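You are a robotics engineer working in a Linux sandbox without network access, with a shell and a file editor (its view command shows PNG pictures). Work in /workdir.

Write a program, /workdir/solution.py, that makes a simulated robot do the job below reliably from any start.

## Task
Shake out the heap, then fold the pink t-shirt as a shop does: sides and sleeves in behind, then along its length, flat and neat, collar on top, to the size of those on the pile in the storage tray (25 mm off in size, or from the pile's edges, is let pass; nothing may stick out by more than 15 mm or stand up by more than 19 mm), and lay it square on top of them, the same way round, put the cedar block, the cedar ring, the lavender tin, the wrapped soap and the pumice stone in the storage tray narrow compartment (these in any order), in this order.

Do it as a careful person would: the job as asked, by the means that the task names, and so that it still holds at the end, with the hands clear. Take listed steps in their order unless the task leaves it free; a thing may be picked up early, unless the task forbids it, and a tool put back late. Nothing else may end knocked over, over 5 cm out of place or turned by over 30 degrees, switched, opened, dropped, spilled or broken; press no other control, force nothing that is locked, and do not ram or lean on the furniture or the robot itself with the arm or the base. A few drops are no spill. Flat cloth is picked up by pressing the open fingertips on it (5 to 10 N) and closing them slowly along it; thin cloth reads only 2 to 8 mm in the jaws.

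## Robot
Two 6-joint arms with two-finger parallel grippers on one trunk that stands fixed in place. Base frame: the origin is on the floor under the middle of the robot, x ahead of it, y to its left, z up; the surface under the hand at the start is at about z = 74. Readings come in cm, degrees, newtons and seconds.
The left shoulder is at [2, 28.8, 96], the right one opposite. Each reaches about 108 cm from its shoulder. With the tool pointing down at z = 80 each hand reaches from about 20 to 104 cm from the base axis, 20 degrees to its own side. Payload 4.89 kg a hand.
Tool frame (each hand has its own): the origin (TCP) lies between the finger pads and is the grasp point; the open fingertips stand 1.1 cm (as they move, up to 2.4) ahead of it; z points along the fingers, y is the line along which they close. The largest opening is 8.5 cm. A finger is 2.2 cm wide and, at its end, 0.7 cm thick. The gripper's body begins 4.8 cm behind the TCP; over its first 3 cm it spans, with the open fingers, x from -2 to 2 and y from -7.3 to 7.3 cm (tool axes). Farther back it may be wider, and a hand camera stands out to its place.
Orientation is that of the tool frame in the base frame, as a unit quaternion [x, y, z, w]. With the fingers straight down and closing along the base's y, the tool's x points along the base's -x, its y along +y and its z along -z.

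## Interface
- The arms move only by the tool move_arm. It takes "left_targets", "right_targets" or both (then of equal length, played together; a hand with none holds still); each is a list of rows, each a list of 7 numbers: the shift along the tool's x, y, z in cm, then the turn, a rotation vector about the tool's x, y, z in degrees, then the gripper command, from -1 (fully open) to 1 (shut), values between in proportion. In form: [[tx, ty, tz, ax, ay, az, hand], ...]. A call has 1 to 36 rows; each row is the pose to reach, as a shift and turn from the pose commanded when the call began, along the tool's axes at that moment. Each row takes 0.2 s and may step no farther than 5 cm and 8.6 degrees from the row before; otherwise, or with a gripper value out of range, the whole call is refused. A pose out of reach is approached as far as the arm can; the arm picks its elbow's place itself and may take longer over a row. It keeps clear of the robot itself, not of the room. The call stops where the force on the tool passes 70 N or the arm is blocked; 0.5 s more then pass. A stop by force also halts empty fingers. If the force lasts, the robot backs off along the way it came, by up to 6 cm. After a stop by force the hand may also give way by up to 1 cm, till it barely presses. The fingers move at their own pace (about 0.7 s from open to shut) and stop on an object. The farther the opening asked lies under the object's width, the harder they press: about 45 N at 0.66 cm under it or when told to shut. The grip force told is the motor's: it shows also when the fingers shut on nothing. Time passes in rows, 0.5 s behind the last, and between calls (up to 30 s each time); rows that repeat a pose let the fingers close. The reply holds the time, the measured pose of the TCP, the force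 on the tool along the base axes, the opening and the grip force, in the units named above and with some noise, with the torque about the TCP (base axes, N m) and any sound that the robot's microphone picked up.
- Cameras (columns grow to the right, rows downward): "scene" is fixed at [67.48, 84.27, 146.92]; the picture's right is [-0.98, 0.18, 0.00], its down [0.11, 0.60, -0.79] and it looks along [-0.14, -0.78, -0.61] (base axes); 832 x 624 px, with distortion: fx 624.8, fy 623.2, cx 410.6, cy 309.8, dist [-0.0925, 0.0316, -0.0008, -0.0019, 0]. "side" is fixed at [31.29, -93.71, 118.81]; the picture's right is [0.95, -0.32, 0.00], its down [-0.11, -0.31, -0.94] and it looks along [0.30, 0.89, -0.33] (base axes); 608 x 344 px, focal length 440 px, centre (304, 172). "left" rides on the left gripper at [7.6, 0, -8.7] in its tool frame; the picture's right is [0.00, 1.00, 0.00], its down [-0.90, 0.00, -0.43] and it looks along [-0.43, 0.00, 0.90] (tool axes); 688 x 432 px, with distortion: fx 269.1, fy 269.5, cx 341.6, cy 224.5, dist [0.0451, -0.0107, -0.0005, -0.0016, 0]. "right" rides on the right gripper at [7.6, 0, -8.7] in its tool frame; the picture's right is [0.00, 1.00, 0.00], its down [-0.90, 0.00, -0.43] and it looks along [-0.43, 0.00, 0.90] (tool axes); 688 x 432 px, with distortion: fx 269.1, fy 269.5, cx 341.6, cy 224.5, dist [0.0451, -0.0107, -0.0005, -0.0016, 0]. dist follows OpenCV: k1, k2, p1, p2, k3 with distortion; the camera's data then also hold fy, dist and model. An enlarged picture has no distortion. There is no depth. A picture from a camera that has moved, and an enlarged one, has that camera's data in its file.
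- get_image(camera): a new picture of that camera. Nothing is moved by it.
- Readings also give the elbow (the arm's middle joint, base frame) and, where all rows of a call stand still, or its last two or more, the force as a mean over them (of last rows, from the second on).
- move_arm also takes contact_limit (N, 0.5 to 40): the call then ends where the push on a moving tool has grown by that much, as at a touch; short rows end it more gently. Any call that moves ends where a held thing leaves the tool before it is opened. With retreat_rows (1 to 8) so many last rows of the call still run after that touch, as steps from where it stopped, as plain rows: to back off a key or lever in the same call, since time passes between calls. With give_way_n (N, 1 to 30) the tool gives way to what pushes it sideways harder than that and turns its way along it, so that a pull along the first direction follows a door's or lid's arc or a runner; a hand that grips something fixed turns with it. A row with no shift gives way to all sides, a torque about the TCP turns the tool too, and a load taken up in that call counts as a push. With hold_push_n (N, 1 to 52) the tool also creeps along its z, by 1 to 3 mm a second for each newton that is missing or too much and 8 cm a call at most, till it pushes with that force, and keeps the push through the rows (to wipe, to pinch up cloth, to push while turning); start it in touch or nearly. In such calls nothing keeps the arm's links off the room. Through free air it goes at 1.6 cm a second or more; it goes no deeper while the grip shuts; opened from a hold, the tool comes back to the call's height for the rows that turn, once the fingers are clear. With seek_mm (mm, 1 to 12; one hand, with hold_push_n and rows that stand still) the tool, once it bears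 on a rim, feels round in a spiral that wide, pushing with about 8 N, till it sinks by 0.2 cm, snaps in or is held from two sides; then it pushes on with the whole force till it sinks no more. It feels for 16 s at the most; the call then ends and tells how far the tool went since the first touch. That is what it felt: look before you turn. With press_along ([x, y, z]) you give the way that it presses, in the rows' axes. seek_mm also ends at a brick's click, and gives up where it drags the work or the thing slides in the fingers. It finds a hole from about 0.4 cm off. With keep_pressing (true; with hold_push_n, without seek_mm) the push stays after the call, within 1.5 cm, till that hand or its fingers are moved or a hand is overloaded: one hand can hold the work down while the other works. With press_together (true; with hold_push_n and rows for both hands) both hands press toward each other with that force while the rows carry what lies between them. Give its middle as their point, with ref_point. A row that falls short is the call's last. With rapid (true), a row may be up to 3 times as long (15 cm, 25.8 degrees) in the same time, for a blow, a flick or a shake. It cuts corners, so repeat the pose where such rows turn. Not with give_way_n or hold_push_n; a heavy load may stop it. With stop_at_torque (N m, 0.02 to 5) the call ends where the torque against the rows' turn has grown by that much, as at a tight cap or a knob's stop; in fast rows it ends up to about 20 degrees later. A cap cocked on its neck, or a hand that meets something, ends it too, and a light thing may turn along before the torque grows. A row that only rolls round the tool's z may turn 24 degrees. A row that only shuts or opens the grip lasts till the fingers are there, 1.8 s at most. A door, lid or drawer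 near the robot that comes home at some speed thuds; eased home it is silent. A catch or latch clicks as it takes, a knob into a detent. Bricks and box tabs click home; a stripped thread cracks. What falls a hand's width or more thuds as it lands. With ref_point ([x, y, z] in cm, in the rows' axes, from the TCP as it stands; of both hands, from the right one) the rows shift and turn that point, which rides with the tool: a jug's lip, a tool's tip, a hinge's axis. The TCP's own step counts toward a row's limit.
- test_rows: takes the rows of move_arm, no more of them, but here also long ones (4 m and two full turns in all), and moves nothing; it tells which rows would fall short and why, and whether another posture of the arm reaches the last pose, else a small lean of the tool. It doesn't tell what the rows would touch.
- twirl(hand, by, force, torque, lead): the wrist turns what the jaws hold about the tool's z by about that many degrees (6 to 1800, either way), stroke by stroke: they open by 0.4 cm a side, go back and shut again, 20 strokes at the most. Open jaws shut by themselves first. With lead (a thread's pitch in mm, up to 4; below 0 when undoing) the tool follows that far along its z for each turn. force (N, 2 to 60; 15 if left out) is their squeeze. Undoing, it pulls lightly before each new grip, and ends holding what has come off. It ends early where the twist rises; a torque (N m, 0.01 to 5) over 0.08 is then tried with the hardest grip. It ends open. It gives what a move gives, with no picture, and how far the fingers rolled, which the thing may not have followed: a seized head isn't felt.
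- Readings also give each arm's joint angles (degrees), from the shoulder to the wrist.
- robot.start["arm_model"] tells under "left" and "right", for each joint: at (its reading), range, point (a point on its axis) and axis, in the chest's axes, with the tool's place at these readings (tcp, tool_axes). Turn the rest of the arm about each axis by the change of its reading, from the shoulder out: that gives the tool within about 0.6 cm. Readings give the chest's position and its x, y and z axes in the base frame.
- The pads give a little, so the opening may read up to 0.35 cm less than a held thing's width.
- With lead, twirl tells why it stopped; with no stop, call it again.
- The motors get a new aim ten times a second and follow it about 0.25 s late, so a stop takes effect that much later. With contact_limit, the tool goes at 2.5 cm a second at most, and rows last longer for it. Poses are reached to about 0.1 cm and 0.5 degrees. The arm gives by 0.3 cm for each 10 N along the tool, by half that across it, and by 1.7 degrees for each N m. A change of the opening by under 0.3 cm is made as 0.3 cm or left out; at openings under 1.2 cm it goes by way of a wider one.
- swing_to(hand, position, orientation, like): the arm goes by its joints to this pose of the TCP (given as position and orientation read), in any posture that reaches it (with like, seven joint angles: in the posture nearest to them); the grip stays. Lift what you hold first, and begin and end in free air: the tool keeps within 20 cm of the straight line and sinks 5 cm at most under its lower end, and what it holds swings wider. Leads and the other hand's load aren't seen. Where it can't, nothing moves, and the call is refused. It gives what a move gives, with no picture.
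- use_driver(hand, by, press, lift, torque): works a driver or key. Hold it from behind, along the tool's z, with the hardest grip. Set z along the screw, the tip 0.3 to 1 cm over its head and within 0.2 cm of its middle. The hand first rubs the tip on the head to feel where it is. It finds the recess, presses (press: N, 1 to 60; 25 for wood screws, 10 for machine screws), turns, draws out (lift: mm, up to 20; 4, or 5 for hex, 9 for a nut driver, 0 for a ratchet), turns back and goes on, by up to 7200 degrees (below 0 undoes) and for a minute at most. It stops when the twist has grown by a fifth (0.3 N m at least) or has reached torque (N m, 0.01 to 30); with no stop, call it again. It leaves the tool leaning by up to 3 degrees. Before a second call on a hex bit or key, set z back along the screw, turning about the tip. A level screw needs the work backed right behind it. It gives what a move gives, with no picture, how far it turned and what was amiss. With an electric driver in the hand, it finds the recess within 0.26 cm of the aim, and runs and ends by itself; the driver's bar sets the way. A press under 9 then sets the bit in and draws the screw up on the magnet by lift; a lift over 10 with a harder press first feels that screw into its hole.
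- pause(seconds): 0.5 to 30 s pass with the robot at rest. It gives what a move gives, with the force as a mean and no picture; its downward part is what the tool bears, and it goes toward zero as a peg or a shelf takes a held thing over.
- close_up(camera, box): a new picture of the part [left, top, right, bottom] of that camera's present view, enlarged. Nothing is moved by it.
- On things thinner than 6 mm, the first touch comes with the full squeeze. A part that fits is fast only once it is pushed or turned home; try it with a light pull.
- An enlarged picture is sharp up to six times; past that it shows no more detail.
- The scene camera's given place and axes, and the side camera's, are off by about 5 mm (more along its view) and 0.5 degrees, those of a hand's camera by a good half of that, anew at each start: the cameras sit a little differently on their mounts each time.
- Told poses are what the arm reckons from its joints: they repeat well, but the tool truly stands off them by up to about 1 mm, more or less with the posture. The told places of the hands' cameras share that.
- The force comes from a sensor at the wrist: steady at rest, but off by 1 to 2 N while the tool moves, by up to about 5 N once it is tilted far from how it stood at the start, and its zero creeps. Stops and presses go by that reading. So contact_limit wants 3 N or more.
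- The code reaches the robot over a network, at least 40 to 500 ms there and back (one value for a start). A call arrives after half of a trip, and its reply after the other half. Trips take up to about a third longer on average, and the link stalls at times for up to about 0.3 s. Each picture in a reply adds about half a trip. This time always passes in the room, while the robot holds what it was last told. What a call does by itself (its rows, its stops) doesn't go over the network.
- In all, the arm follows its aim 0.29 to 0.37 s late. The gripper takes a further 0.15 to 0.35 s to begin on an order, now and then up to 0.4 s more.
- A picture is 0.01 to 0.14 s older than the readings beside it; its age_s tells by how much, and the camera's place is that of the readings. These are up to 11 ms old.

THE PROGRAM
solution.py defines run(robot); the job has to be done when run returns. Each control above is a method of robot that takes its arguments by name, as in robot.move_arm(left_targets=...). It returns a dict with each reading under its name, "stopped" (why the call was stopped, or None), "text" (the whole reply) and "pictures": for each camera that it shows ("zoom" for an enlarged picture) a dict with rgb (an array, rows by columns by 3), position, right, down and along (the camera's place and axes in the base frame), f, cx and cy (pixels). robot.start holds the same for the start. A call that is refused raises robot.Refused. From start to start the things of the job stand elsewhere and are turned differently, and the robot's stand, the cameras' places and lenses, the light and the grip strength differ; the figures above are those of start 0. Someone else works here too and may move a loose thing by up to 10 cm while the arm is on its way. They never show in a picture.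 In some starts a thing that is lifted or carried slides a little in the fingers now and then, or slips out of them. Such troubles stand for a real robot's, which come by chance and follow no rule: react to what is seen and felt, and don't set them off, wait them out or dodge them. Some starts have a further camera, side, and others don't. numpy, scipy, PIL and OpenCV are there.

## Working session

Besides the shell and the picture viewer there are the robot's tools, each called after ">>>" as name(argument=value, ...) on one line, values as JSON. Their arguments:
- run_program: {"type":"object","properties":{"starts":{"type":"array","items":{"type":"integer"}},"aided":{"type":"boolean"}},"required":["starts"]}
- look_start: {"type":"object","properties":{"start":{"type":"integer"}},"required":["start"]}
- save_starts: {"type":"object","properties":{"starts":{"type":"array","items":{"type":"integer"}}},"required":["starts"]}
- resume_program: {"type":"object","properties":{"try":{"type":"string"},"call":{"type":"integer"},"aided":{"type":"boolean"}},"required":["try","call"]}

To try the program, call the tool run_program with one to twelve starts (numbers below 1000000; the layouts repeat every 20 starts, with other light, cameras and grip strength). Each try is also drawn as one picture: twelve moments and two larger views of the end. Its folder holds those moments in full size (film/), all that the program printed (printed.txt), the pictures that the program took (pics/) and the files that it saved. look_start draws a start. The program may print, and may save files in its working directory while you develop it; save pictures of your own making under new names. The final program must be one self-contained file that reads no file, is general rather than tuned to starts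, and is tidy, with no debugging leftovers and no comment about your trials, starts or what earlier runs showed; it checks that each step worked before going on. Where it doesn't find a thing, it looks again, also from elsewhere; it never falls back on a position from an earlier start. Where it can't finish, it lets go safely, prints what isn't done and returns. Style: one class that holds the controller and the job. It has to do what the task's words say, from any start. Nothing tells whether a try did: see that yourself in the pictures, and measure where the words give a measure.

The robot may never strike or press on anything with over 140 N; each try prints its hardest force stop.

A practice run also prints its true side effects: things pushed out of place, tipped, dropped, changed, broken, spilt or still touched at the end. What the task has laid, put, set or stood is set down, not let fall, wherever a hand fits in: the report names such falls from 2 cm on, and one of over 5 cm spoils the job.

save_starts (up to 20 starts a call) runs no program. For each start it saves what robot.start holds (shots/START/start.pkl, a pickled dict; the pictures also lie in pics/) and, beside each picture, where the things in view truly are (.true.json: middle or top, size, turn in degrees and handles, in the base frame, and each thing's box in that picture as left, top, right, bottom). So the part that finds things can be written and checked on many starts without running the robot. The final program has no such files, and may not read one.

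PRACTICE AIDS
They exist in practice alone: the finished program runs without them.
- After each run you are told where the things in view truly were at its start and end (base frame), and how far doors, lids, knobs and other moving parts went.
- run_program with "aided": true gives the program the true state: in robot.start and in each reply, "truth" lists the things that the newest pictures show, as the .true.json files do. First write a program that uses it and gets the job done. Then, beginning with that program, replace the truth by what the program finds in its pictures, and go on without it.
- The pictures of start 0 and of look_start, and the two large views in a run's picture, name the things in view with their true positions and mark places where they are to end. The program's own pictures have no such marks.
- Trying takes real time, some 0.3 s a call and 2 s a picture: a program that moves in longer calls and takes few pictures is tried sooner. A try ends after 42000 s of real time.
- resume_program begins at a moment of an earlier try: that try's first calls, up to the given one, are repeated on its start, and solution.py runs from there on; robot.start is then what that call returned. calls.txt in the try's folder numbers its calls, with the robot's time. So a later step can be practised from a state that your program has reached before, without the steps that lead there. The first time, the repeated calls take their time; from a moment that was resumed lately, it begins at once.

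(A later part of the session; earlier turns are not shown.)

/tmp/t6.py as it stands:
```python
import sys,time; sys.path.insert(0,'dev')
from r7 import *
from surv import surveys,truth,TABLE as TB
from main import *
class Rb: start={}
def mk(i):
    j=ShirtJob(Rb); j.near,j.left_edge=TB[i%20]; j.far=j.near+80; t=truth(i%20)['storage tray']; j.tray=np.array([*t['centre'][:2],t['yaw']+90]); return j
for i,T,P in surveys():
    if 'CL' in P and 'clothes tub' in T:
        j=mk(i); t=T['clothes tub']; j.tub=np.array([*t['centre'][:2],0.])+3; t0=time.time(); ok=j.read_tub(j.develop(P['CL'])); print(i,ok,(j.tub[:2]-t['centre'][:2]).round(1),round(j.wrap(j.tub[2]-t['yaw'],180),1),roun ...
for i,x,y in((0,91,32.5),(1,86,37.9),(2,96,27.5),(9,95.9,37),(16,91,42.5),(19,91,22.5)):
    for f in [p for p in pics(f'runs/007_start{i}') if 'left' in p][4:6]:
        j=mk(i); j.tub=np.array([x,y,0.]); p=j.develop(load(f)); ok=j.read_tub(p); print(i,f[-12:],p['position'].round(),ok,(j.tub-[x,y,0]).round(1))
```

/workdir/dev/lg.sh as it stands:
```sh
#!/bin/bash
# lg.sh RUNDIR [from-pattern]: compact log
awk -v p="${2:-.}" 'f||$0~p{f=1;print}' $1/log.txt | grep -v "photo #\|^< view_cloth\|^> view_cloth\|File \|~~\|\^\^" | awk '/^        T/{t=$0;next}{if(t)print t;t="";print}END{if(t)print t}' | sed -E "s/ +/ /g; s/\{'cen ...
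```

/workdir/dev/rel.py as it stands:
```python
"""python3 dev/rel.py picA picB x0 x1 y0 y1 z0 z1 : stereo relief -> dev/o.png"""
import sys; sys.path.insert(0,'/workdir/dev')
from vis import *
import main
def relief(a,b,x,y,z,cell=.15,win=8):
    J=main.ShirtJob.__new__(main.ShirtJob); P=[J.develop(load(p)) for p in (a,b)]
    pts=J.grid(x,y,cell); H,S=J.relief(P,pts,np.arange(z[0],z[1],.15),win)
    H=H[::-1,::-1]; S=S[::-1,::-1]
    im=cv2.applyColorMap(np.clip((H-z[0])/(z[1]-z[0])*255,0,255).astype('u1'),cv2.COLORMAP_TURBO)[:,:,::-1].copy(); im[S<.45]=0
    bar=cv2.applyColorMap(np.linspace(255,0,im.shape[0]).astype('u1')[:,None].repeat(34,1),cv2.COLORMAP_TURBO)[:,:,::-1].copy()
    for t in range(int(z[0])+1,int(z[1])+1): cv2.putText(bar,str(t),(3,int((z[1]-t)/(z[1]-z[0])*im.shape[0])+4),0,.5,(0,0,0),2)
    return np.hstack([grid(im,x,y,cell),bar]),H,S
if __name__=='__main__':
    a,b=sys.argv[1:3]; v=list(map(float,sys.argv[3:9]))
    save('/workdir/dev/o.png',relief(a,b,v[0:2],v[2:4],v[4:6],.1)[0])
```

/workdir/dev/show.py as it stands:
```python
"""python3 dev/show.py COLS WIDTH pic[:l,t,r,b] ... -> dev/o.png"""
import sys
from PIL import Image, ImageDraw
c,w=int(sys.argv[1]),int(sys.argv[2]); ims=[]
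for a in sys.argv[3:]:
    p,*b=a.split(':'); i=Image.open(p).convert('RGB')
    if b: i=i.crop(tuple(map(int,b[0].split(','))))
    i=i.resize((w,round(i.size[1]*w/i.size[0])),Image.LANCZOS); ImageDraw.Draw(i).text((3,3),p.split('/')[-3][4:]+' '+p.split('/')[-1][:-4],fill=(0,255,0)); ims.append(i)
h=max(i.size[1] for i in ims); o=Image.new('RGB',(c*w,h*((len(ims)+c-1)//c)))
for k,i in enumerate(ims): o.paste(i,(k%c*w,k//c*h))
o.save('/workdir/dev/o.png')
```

View /workdir/dev/o.png

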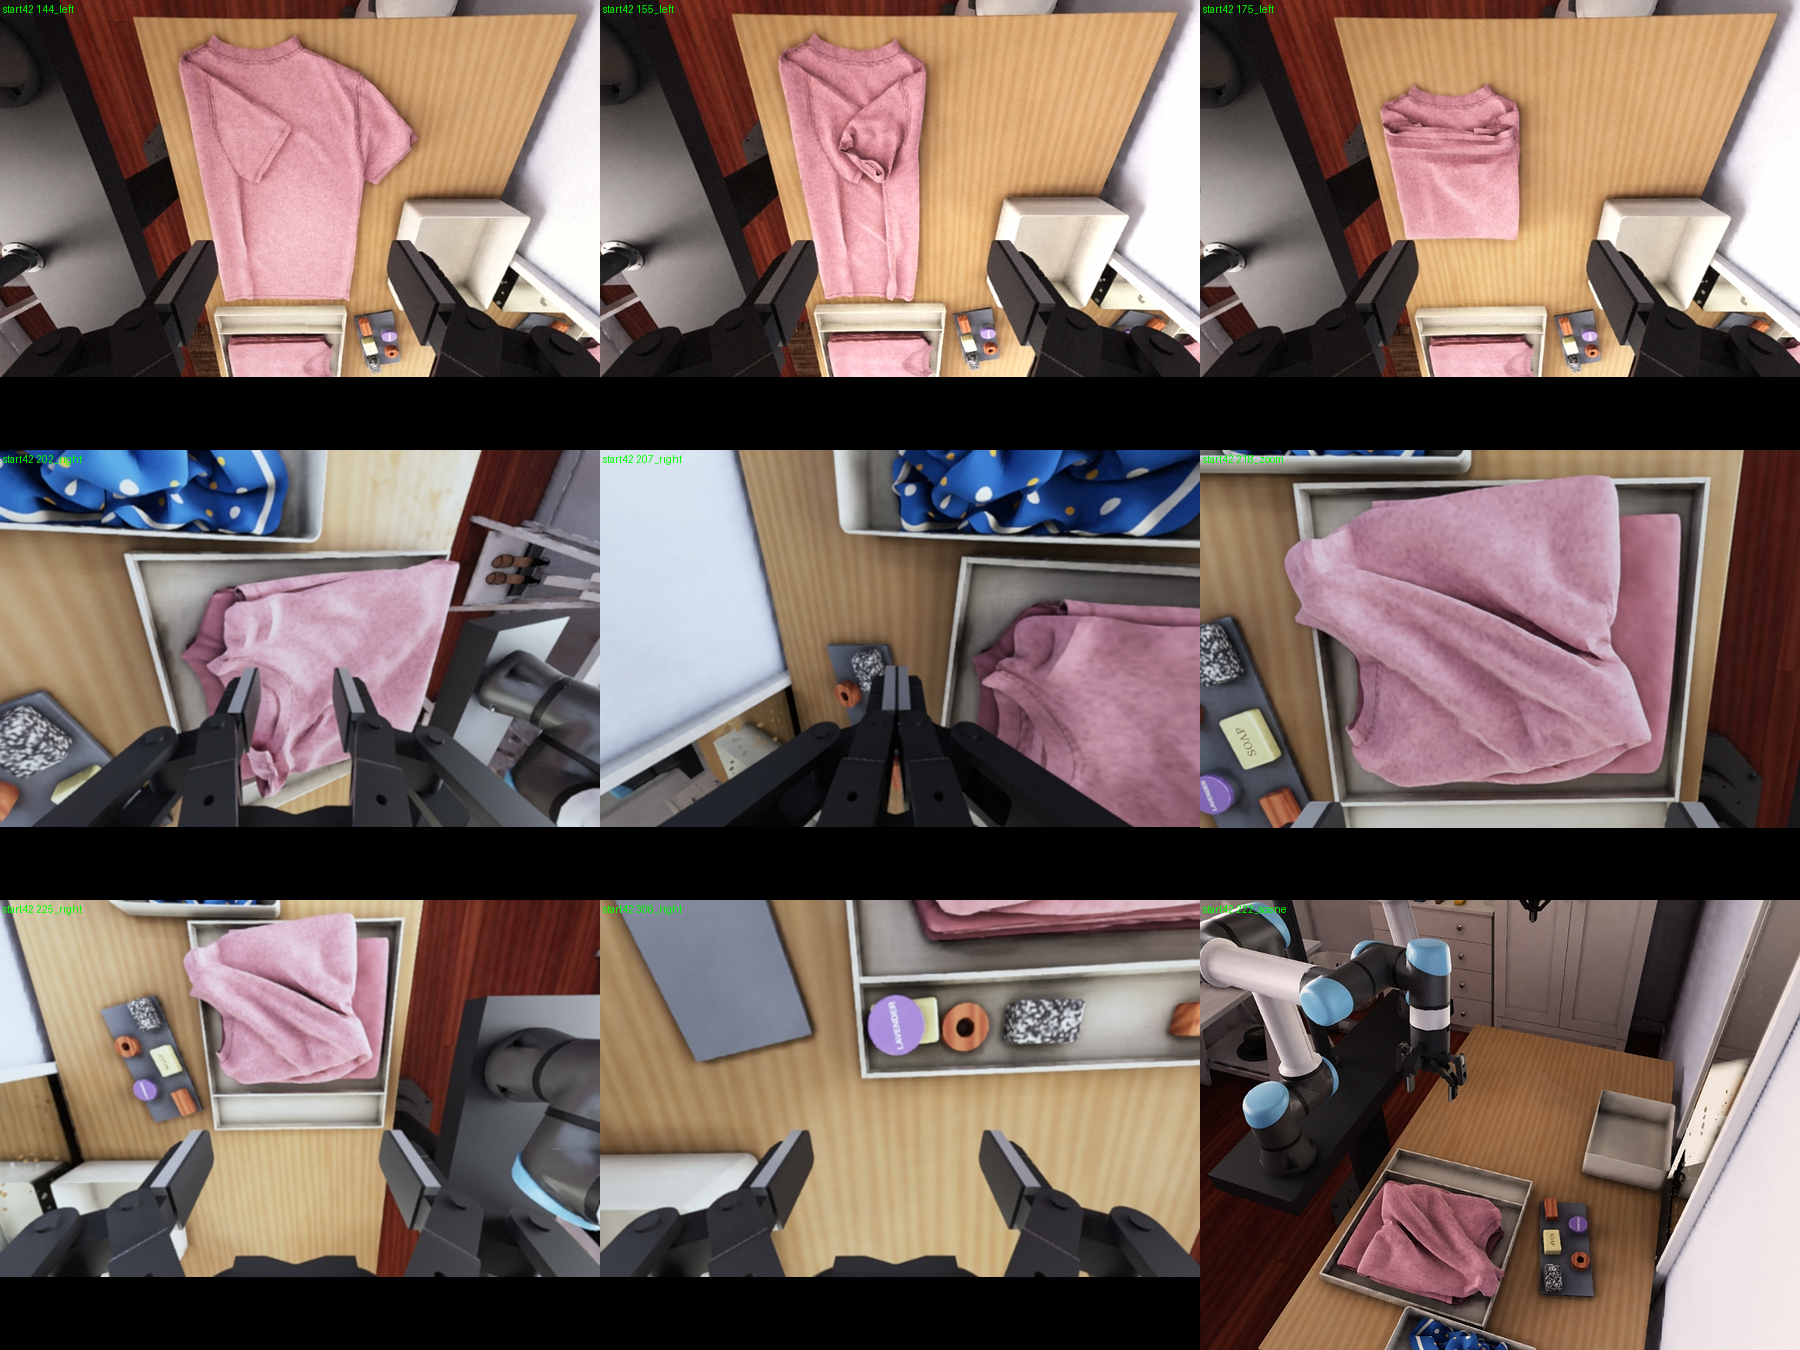

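```bash
cd /workdir; cat dev/cases.py dev/t4.py dev/t5.py dev/t6.py dev/views.py; for s in 41 49 55 56 59; do echo == $s; grep -n "photo #\|^> match_\|^< match_\|^> shake_by\|^> lay_\|^> grab\|^< neck\|area\|fold_first" runs/015_start$s/log.txt | grep -v snap | awk '{printf "%s; ", substr($0, index($0,":")+1)}' | sed -E 's/ +/ /g; s/\(<[^;]*\)//g; s/photo #//g' | cut -c1-1500; echo; done
```

```text
"""all view_cloth pairs of given runs as (name, job, pictures, truth)"""
import sys,re,glob,pickle; sys.path.insert(0,'/workdir/dev')
from views import *
import main
def job(d):
    J=main.ShirtJob.__new__(main.ShirtJob); J.holding=set(); J.tub=None
    for l in open(d+'/log.txt'):
        m=re.match(r'([\d.]+) ([\d.]+) ([\d.]+) \[(.*?)\] \[(.*?)\] \[(.*?)\]',l)
        if m:
            J.near,J.far,J.left_edge=map(float,m.groups()[:3]); J.pile,J.pile_size,J.tray=(np.array(g.split(),float) for g in m.groups()[3:])
            J.tub=np.array([J.far-12.1,J.middle-14,180.]); return J
def cases(dirs):
    for d in dirs:
        J=job(d) or job('runs/009_'+d.split('_')[-1]); P=photos(d)
        for k in range(len(P)-1):
            if P[k][0]=='view_cloth' and 'left' in P[k][1] and P[k+1][0]=='view_cloth':
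                pics={h:dict(J.develop({a:b for a,b in load(P[k+i][1]).items() if not isinstance(b,str)}),shut=False) for i,h in enumerate(('left','right'))}
                yield d.split('/')[-1].replace('_start','s')[1:]+P[k][3],J,pics,P[k+1][2]
def shirt_view(J,pic,place,l=(44,72),w=(-30,30),res=.15):
    G=J.grid(l,w,res)[::-1,::-1]; u,v,_=J.project(pic,J.to_world(place,G),74.4)
    return cv2.remap(pic['rgb'],u,v,cv2.INTER_LINEAR)
from cases import *
import time
for name,J,pics,T in cases(sys.argv[1:] or sorted(glob.glob('runs/009_*')+glob.glob('runs/014_*'))):
    mask,points=J.cloth_in(pics.values())
    if mask is None or mask.sum()/16<1400 or T is None: continue
    ms=[]; f=J.fit_part
    def fp(*a):
        o=f(*a); ms.append(round(o[1],2)); return o
    J.fit_part=fp; t=time.time()
    fl=J.match_flat(mask,points); d=J.match_diagonal(mask,points); del J.fit_part
    s=''
    if fl: s+='FLAT nape err %s hem %.1f yaw %.0f neck %.3f'%((J.to_world(fl[0],main.NAPE)-T[4][:2]).round(1),fl[1],fl[0][2],J.neckline(fl[0],pics['left']))
    if d is not None: s+=' DIAG nape err %s yaw %.0f'%((J.to_world(d,main.NAPE)-T[4][:2]).round(1),d[2])
    cloth=points[mask]; across=np.linalg.eigh(np.cov(cloth.T))[1][:,0]; spot,_=J.tip_of(cloth,np.abs((cloth-cloth.mean(0))@across))
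    print(name.ljust(10),mask.sum()//16,[float(m) for m in ms],s,'tip->HHSS',np.linalg.norm(T[:4,:2]-spot,axis=1).round().astype(int),'%.1fs'%(time.time()-t))
from cases import *
import time
from main import *
for name,J,pics,T in cases(sys.argv[1:] or sorted(glob.glob('runs/009_*')+glob.glob('runs/014_*')+glob.glob('runs/015_*'))):
    mask,points=J.cloth_in(pics.values())
    if mask is None or mask.sum()/16<1400 or T is None: continue
    cloth, line = points[mask], J.collar_to(18.0)[1] + COLLAR + SLEEVE
    fits = [(*J.fit_part(mask, points, line, side, SHOULDER,(np.percentile(cloth[:, 0], 1), cloth[:, 1].mean(), 135.0 * side), 18, 28),side) for side in (1, -1)]
    place, miss, side = min(fits, key=lambda fit: fit[1])
    p2,m2=J.fit_collar(mask, points, J.to_world(place, NAPE), place[2])
    loc=J.to_local(p2,cloth); top=loc[loc[:,0]>45]; ap=top[np.argmin(top[:,1])] if len(top) else 0
    print(name.ljust(10),mask.sum()//16,'miss %.2f side %d collar %.2f'%(miss,side,m2),'nape err',(J.to_world(p2,NAPE)-T[4][:2]).round(1),'moved',(J.to_world(p2,NAPE)-J.to_world(place,NAPE)).round(1),'yaw %.0f %.0f'%(place[2],p2[2]),'apex',np.round(ap,1))
from cases import *
import time
from main import *
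ims=[]
for name,J,pics,T in cases(sys.argv[1:] or sorted(glob.glob('runs/009_*')+glob.glob('runs/01[0-3]_*')[:0]+glob.glob('runs/014_*')+glob.glob('runs/015_*'))):
    mask,points=J.cloth_in(pics.values())
    if mask is None or mask.sum()/16<2300 or T is None: continue
    if T[4][1]<T[0][1]: continue
    cloth, line = points[mask], J.collar_to(13.0)[1] + COLLAR + SLEEVE + SIDE_AND_HEM
    top = cloth[cloth[:, 1] > cloth[:, 1].max() - 3].mean(0)
    place, miss = J.fit_part(mask, points, line, -1, NAPE, (*top, 90.0), 9, 16)
    p2,m2=J.fit_collar(mask, points, J.to_world(place, NAPE), place[2])
    fl=J.match_flat(mask,points)
    print(name.ljust(10),mask.sum()//16,'miss %.2f collar %.2f'%(miss,m2),'nape err',(J.to_world(place,NAPE)-T[4][:2]).round(1),(J.to_world(p2,NAPE)-T[4][:2]).round(1),'yaw %.0f %.0f'%(place[2],p2[2]),
       'neck %.3f %.3f'%(J.neckline(fl[0],pics['left']) if fl else -1,J.neckline(p2,pics['left'])))
    x=(J.near-4,J.near+66);y=(J.middle-42,J.middle+44);res=.2
    A,B=pics['left'],pics['right']; ia,ib=ortho(A,74.4,x,y,res),ortho(B,74.4,x,y,res); c=ia.shape[1]//2; im=ib.copy(); im[:,:c]=ia[:,:c]
    for pl,ln,col in ((place,line,(0,255,0)),(p2,J.collar_to(12)[1]+J.collar_to(12)[0],(0,0,255))):
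        w=J.to_world(pl,np.array(ln)*(1,-1)); cv2.polylines(im,[np.c_[(y[1]-w[:,1])/res,(x[1]-w[:,0])/res].round().astype('i4')],False,col,1)
    if fl:
        for s in J.far_line(mask,points,*fl,14.8): cv2.circle(im,(int((y[1]-s[1])/res),int((x[1]-s[0])/res)),4,(0,0,0),-1)
    ims.append(label(im,name))
save('dev/o.png',tile(ims[-16:],4))
"""python3 dev/views.py RUNDIR [out] : all view_cloth pairs as orthos with truth marks."""
import sys,re,glob; sys.path.insert(0,'/workdir/dev')
from vis import *
def photos(d):
    L=open(d+'/log.txt').read().split('\n')
    P=[p for p in sorted(glob.glob(d+'/pics/*.png')) if '/000_' not in p and ('left' in p or 'right' in p)]
    n=-1; ctx=''; T=None; out=[]
    for l in L:
        if l.startswith('        T'):
            T=np.array([[float(v) for v in g.split()] for g in re.findall(r'\[([-\d. ]+)\]',l)[:5]])
        if l.startswith('> '): ctx=l.split()[1]
        if l.startswith('   photo'):
            n+=1
            if n<len(P): out.append((ctx,P[n],T,l.split()[1]))
    return out
def pair(a,b,x,y,res,z=74.4):
    A,B=load(a),load(b); ia,ib=ortho(A,z,x,y,res),ortho(B,z,x,y,res)
    mid=(A['position'][1]+B['position'][1])/2
    c=int((y[1]-mid)/res); im=ib.copy(); im[:,:c]=ia[:,:c]; return im
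def marks(im,T,x,y,res):
    if T is not None:
        for p,n in zip(T,'HHSSN'):
            q=(int((y[1]-p[1])/res),int((x[1]-p[0])/res)); cv2.circle(im,q,3,(0,0,255),-1); cv2.putText(im,n,(q[0]+3,q[1]),0,.5,(0,0,255),2)
    return im
def views(d,res=.22):
    P=photos(d); ims=[]
    for k in range(len(P)-1):
        if P[k][0]=='view_cloth' and 'left' in P[k][1] and P[k+1][0]=='view_cloth':
            m=(load(P[k][1])['position']+load(P[k+1][1])['position'])/2
            x=(m[0]-36,m[0]+42); y=(m[1]-46,m[1]+46)
            ims.append(label(marks(grid(pair(P[k][1],P[k+1][1],x,y,res),x,y,res),P[k+1][2],x,y,res),'    '+d.split('/')[-1][4:]+P[k][3]))
    return ims
if __name__=='__main__':
    ims=[]
    for a in sys.argv[1:]:
        d,*sel=a.split(':'); v=views(d)
        ims+= [v[int(i)] for i in sel[0].split(',')] if sel else v
    save('/workdir/dev/o.png',tile(ims,min(4,len(ims))))
== 41
 2 left; 3 right; 5 left; 6 right; 8 right; 10 left; 12 left; 20 left; 22 left; 23 right; > match_flat  ; area 476.75; > match_diagonal  ; area 476.75; > grab_heap ([42.7 12.6]) ; 26 right; 28 right; 34 left; 47 right; 60 left; > lay_diagonal () ; 75 left; 76 right; > match_flat  ; area 1908.625; > match_diagonal  ; area 1908.625; > grab_tip  ; 86 right; 90 left; 91 right; > match_flat  ; area 400.6875; > match_diagonal  ; area 400.6875; > grab_heap ([48.7 26.9]) ; 94 right; 96 right; 

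== 49
 2 left; 3 right; 5 left; 6 right; 8 right; 10 left; 12 left; 20 left; 22 left; 23 right; > match_flat  ; area 427.1875; > match_diagonal  ; area 427.1875; > grab_heap ([53.4 9.8]) ; 26 right; 28 right; 34 left; 47 right; 60 left; > lay_diagonal () ; 75 left; 76 right; > match_flat  ; area 1908.625; > match_diagonal  ; < match_diagonal [91.6 -5.0 125.6] ; area 1908.625; > shake_by_shoulders ([91.6 -5.0 125.6] <(352, 376)> <(352, 376, 2)>) ; 87 right; > lay_flat () {left_yaw:0.000}; 102 left; 103 right; > match_flat  ; < match_flat ([53.2 -6.8 97.2] -1.2) ; area 2808.875; < neckline 0.011 ; > lay_flat () ; 116 left; 117 right; > match_flat  ; < match_flat ([48.6 -5.6 83.3] -0.260) ; area 3035.3125; < neckline 0.022 ; > lay_flat () ; 

== 55
 2 left; 3 right; 5 left; 6 right; 8 right; 10 left; 12 left; 20 left; 22 left; 23 right; > match_flat  ; area 428.875; > match_diagonal  ; area 428.875; > grab_heap ([53.3 17.1]) ; 26 right; 28 right; 34 left; 47 right; 60 left; > lay_diagonal () ; 75 left; 76 right; > match_flat  ; area 1940.75; > match_diagonal  ; < match_diagonal [94.7 2.1 125.6] ; area 1940.75; > shake_by_shoulders ([94.7 2.1 125.6] <(350, 381)> <(350, 381, 2)>) ; 87 right; > lay_flat () {left_yaw:0.000}; 102 left; 103 right; > match_flat  ; area 2557.5625; > match_diagonal  ; area 2557.5625; > grab_tip  ; 

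== 56
 2 left; 3 right; 5 left; 6 right; 8 right; 10 left; 12 left; 20 left; 22 left; 23 right; > match_flat  ; area 432.4375; > match_diagonal  ; area 432.4375; > grab_heap ([48.0 17.1]) ; 26 right; 28 right; 34 left; 47 right; 60 left; > lay_diagonal () ; 75 left; 76 right; > match_flat  ; area 2004.8125; > match_diagonal  ; < match_diagonal [96.5 5.2 140.6] ; area 2004.8125; > shake_by_shoulders ([96.5 5.2 140.6] <(352, 385)> <(352, 385, 2)>) ; 87 right; > lay_flat () {left_yaw:0.000}; 102 left; 103 right; > match_flat  ; < match_flat ([48.3 -2.1 94.2] -2.0) ; area 2908.75; < neckline 0.097 ; > fold_first_side ([62.5 -0.4] [58.2 59.6]) ; 114 left; 115 right; 124 left; 125 right; 141 right; 146 left; 147 right; 150 right; > lay_on_pile ([42.7 16.7 91.3] [37.6 28.9] <(352, 385)> <(352, 385, 2)>) ; 182 right; 185 right; 190 right; 192 right; 194 right; 202 right; 204 right; 206 right; 214 right; 216 right; 218 right; 226 right; 228 right; 230 right; 238 right; 240 right; 242 right; 250 right; 253 left; 260 left; 

== 59
 2 left; 3 right; 5 left; 6 right; 8 right; 10 left; 12 left; 20 left; 22 left; 23 right; > match_flat  ; area 416.4375; > match_diagonal  ; area 416.4375; > grab_heap ([49.0 -5.6]) ; 26 right; 28 right; 34 left; 47 right; 60 left; > lay_diagonal () ; 75 left; 76 right; > match_flat  ; area 1682.8125; > match_diagonal  ; < match_diagonal [88.0 -16.9 123.3] ; area 1682.8125; > shake_by_shoulders ([88.0 -16.9 123.3] <(352, 373)> <(352, 373, 2)>) ; 87 right; > lay_flat () {left_yaw:0.000}; 102 left; 103 right; > match_flat  ; area 2042.125; > match_diagonal  ; area 2042.125; > grab_tip  ; 
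```

```bash
cd /workdir; python3 dev/views.py runs/015_start41:1 runs/015_start42:1,2,3 runs/015_start49:1,2,3 runs/015_start55:1,2 runs/015_start56:1 runs/015_start59:1,2
```

```text
(no output)
```

View /workdir/dev/o.png

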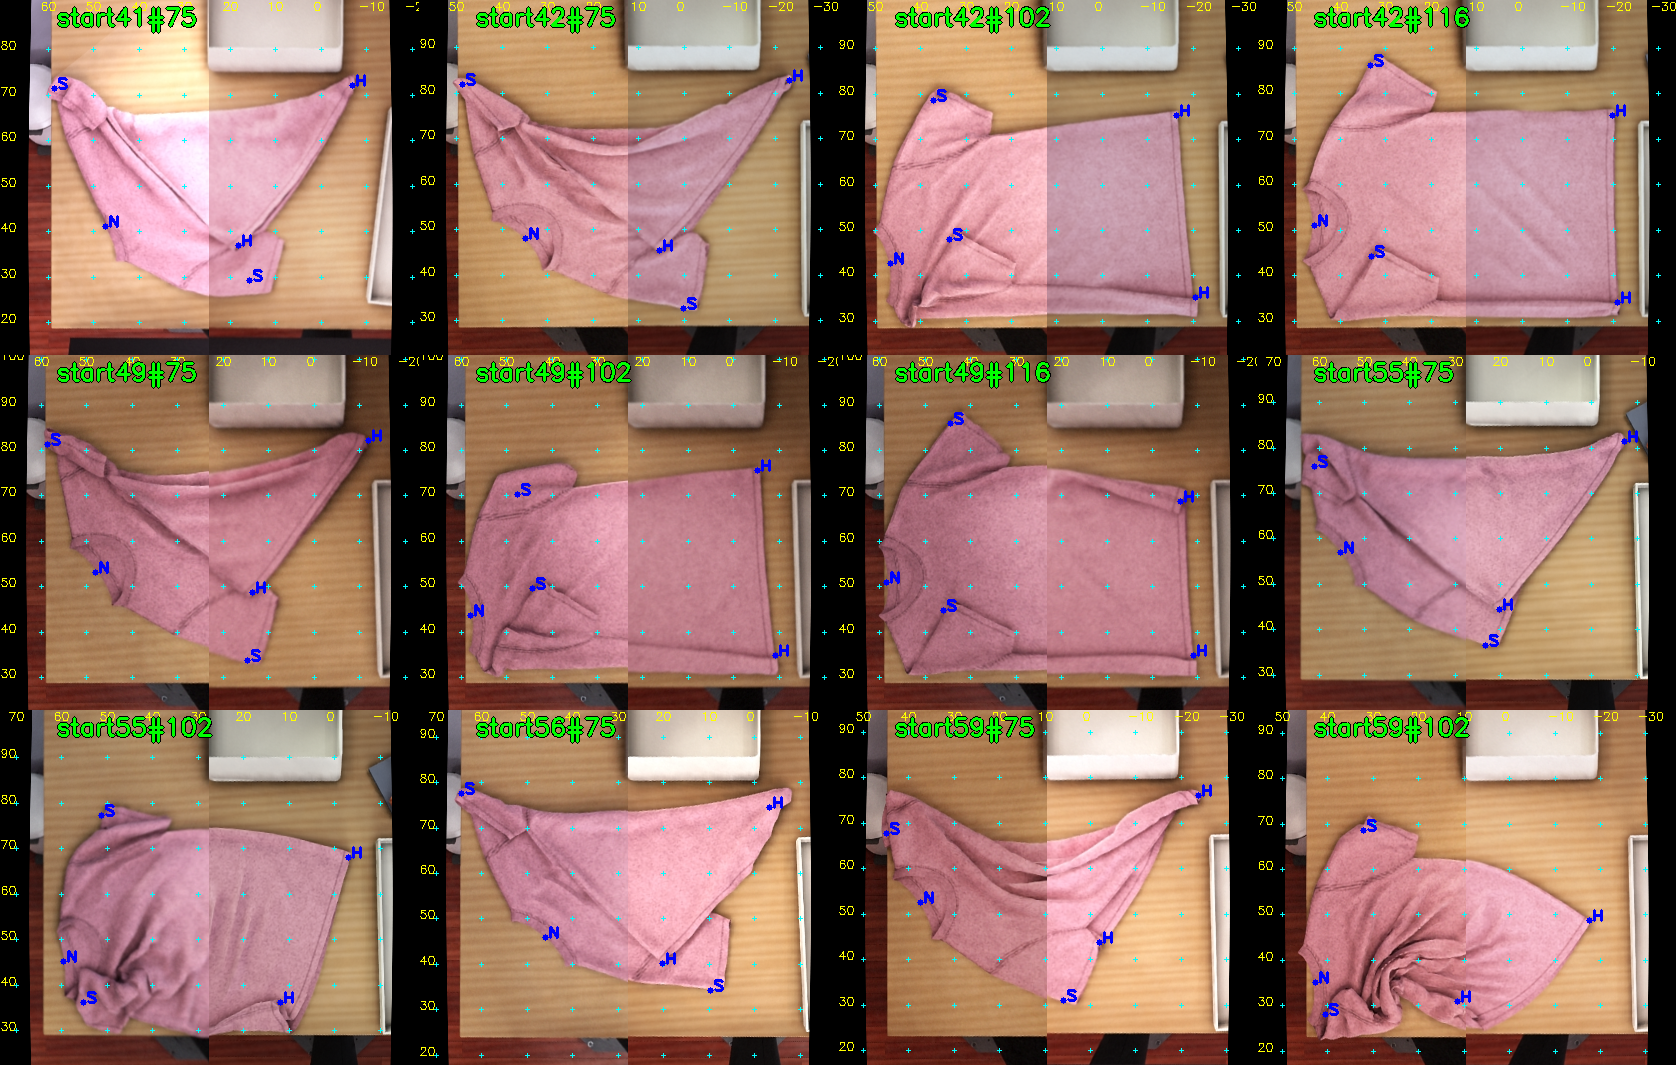

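```bash
cd /workdir; ls runs/013_start7/pics | grep png | tail -22 | tr '\n' ' '; echo; dev/lg.sh runs/013_start7 "> lay_on_pile" | cut -c1-220 | tail -30; cat dev/rel2.py; ls runs/015_start56/pics | grep png | sed -n '60,95p' | tr '\n' ' '
```

```text
115_right.png 117_scene.png 118_side.png 121_left.png 122_right.png 123_scene.png 124_side.png 127_right.png 128_zoom.png 130_right.png 131_zoom.png 133_right.png 140_scene.png 141_side.png 143_scene.png 144_side.png 148_right.png 149_zoom.png 151_right.png 152_zoom.png 153_scene.png 154_side.png 
> lay_on_pile ([45.2 -8.5 -90.6] [36.5 29.2] <(352, 379)> <(352, 379, 2)>) 
> end_of ([45.2 -8.5 -90.6] <(16373, 2)> 1) 
< end_of ([44.9 -24.9 -90.6] 11.6) 
 1848s c212.6 #59 n12 | l [33.5 -24.8 98.7 -0.6 -3.3 -3.4] F[0.8 -0.3 -0.2] w8.51 g0 | r [56.7 -25.1 99.0 -0.7 -11.7 0.1] F[0.2 0.3 1.2] w8.51 g0 
> pinch ({left:[33.4 -21.5 74.4 -0.6 -0.2 1.8] right:[56.5 -21.8 74.4 -0.6 -12.0 4.6]} 8.0 0.8 {left:[33.4 -18.0 74.4 -0.6 3.1 9.8] right:[56.6 -18.3 74.4 -0.6 -11.9 11.5]}) 
 1944s c214.9 #60 n8 | l [33.4 -21.5 73.7 -0.3 -0.3 1.8] F[0.1 -0.5 1.1] w8.05 g0 | r [56.5 -21.8 73.8 -0.8 -12.1 4.6] F[0.4 0.7 1.8] w8.05 g0 
 T ([36.8 -19.6 75.3] [50.1 -20.3 74.8] [44.5 -13.2 75.6] [50.2 -13.2 74.5] [44.6 -25.5 74.2]) top_z: 77.8, lies_open: 0.3}
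 2195s c219.4 #61 n14 {hold_push_n:9} | l [33.5 -18.2 74.6 -0.7 3.4 9.5] F[0.7 -3.0 7.6] w0.88 g33 | r [56.5 -18.2 74.8 -0.3 -11.7 11.4] F[0.4 -0.7 10.5] w1.04 g28 
 T ([36.8 -17.6 76.4] [50.0 -18.7 76.6] [44.5 -13.1 75.7] [50.0 -13.0 74.5] [45.1 -20.9 74.6]) top_z: 78.0, lies_open: 0.26}
 2479s c227.1 #62 n35 | l [29.1 -42.4 109.3 -90.4 -21.1 -20.7] F[1.1 0.1 -3.0] w0.79 g32 | r [28.6 -66.1 109.5 -90.9 0.2 -0.0] F[1.1 2.2 0.3] w0.92 g26 
 T ([30.6 -44.9 111.0] [29.1 -59.0 110.3] [31.0 -53.7 101.8] [28.2 -57.0 100.4] [27.0 -53.8 109.6]) top_z: 112.6, lies_open: 0.06}
 2640s c231.4 #65 n16 | l [56.5 -43.1 80.5 -91.4 -1.8 -25.0] F[0.4 -1.3 0.7] w0.79 g31 | r [56.1 -66.7 80.4 -91.1 -24.8 0.2] F[-0.7 1.4 1.9] w0.95 g25 
 T ([57.4 -45.5 82.6] [56.7 -59.7 81.3] [49.0 -54.4 78.9] [48.0 -57.5 80.3] [54.2 -54.6 81.5]) top_z: 83.7, lies_open: 0.24}
> release ({left:1 right:-1} 4.0) 
 2747s c234.2 #68 n6 | l [56.7 -41.0 91.9 -91.1 -0.3 -25.6] F[1.7 0.1 -1.1] w4.0 g0 | r [58.1 -66.8 92.0 -91.1 -24.8 0.2] F[0.6 0.8 0.3] w4.03 g0 
 T ([59.4 -46.6 78.9] [58.5 -59.7 79.6] [49.0 -54.4 78.9] [48.0 -57.5 80.4] [56.7 -54.7 80.6]) top_z: 83.9, lies_open: 0.26}
 2779s c237.7 #69 n13 | l [48.3 53.2 115.8 -90.4 -0.1 -0.2] F[0.6 -0.3 -0.6] w4.0 g0 
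 T ([59.4 -46.6 78.9] [58.5 -59.7 79.6] [49.0 -54.4 78.9] [48.0 -57.5 80.4] [56.7 -54.7 80.6]) top_z: 83.8, lies_open: 0.26}
 2787s c241.3 #70 n14 | r [47.1 -56.0 106.7 90.2 0.0 -9.4] F[0.6 0.6 0.2] w8.48 g0 
 2795s c243.0 #73 n3 | r [47.1 -42.0 106.8 89.8 0.1 -9.7] F[-0.3 0.3 1.1] w8.48 g0 
"""python3 dev/rel2.py z0 z1 cell  picA,picB,x0,x1,y0,y1 ... : ortho + relief side by side"""
import sys; sys.path.insert(0,'/workdir/dev')
from vis import *
from rel import relief
z=list(map(float,sys.argv[1:3])); cell=float(sys.argv[3]); rows=[]
for a in sys.argv[4:]:
    A,B,*v=a.split(','); v=list(map(float,v)); x,y=v[:2],v[2:4]
    im,H,S=relief(A,B,x,y,z,cell,win=int(1.3/cell))
    rows.append(np.hstack([grid(ortho(load(p),z[0]+2,x,y,cell),x,y,cell)[:im.shape[0]] for p in (A,B)]+[im]))
    ok=S>.6; print(A[-24:],'median %.1f p90 %.1f p99 %.1f'%tuple(np.percentile(H[ok&(H>z[0]+.8)],[50,90,99])))
W=max(r.shape[1] for r in rows); save('/workdir/dev/o.png',np.vstack([np.pad(r,((0,0),(0,W-r.shape[1]),(0,0))) for r in rows]))
129_right.png 130_scene.png 136_scene.png 139_left.png 140_right.png 141_scene.png 150_scene.png 152_scene.png 154_scene.png 156_scene.png 157_right.png 159_scene.png 162_left.png 163_right.png 164_scene.png 166_right.png 180_scene.png 182_scene.png 184_left.png 185_right.png 186_scene.png 187_side.png 189_left.png 190_right.png 191_scene.png 192_side.png 194_left.png 195_right.png 196_scene.png 197_side.png 200_right.png 201_zoom.png 203_right.png 204_zoom.png 205_scene.png 206_side.png 
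```

```bash
cd /workdir; A=runs/013_start7/pics; B=runs/015_start56/pics; C=runs/015_start42/pics; python3 dev/show.py 3 600 $A/133_right.png $A/149_zoom.png $A/152_zoom.png $B/185_right.png $B/190_right.png $B/201_zoom.png $C/203_scene.png:330,130,630,330 $C/208_scene.png:330,130,630,330 $C/206_left.png
```

```text
(no output)
```

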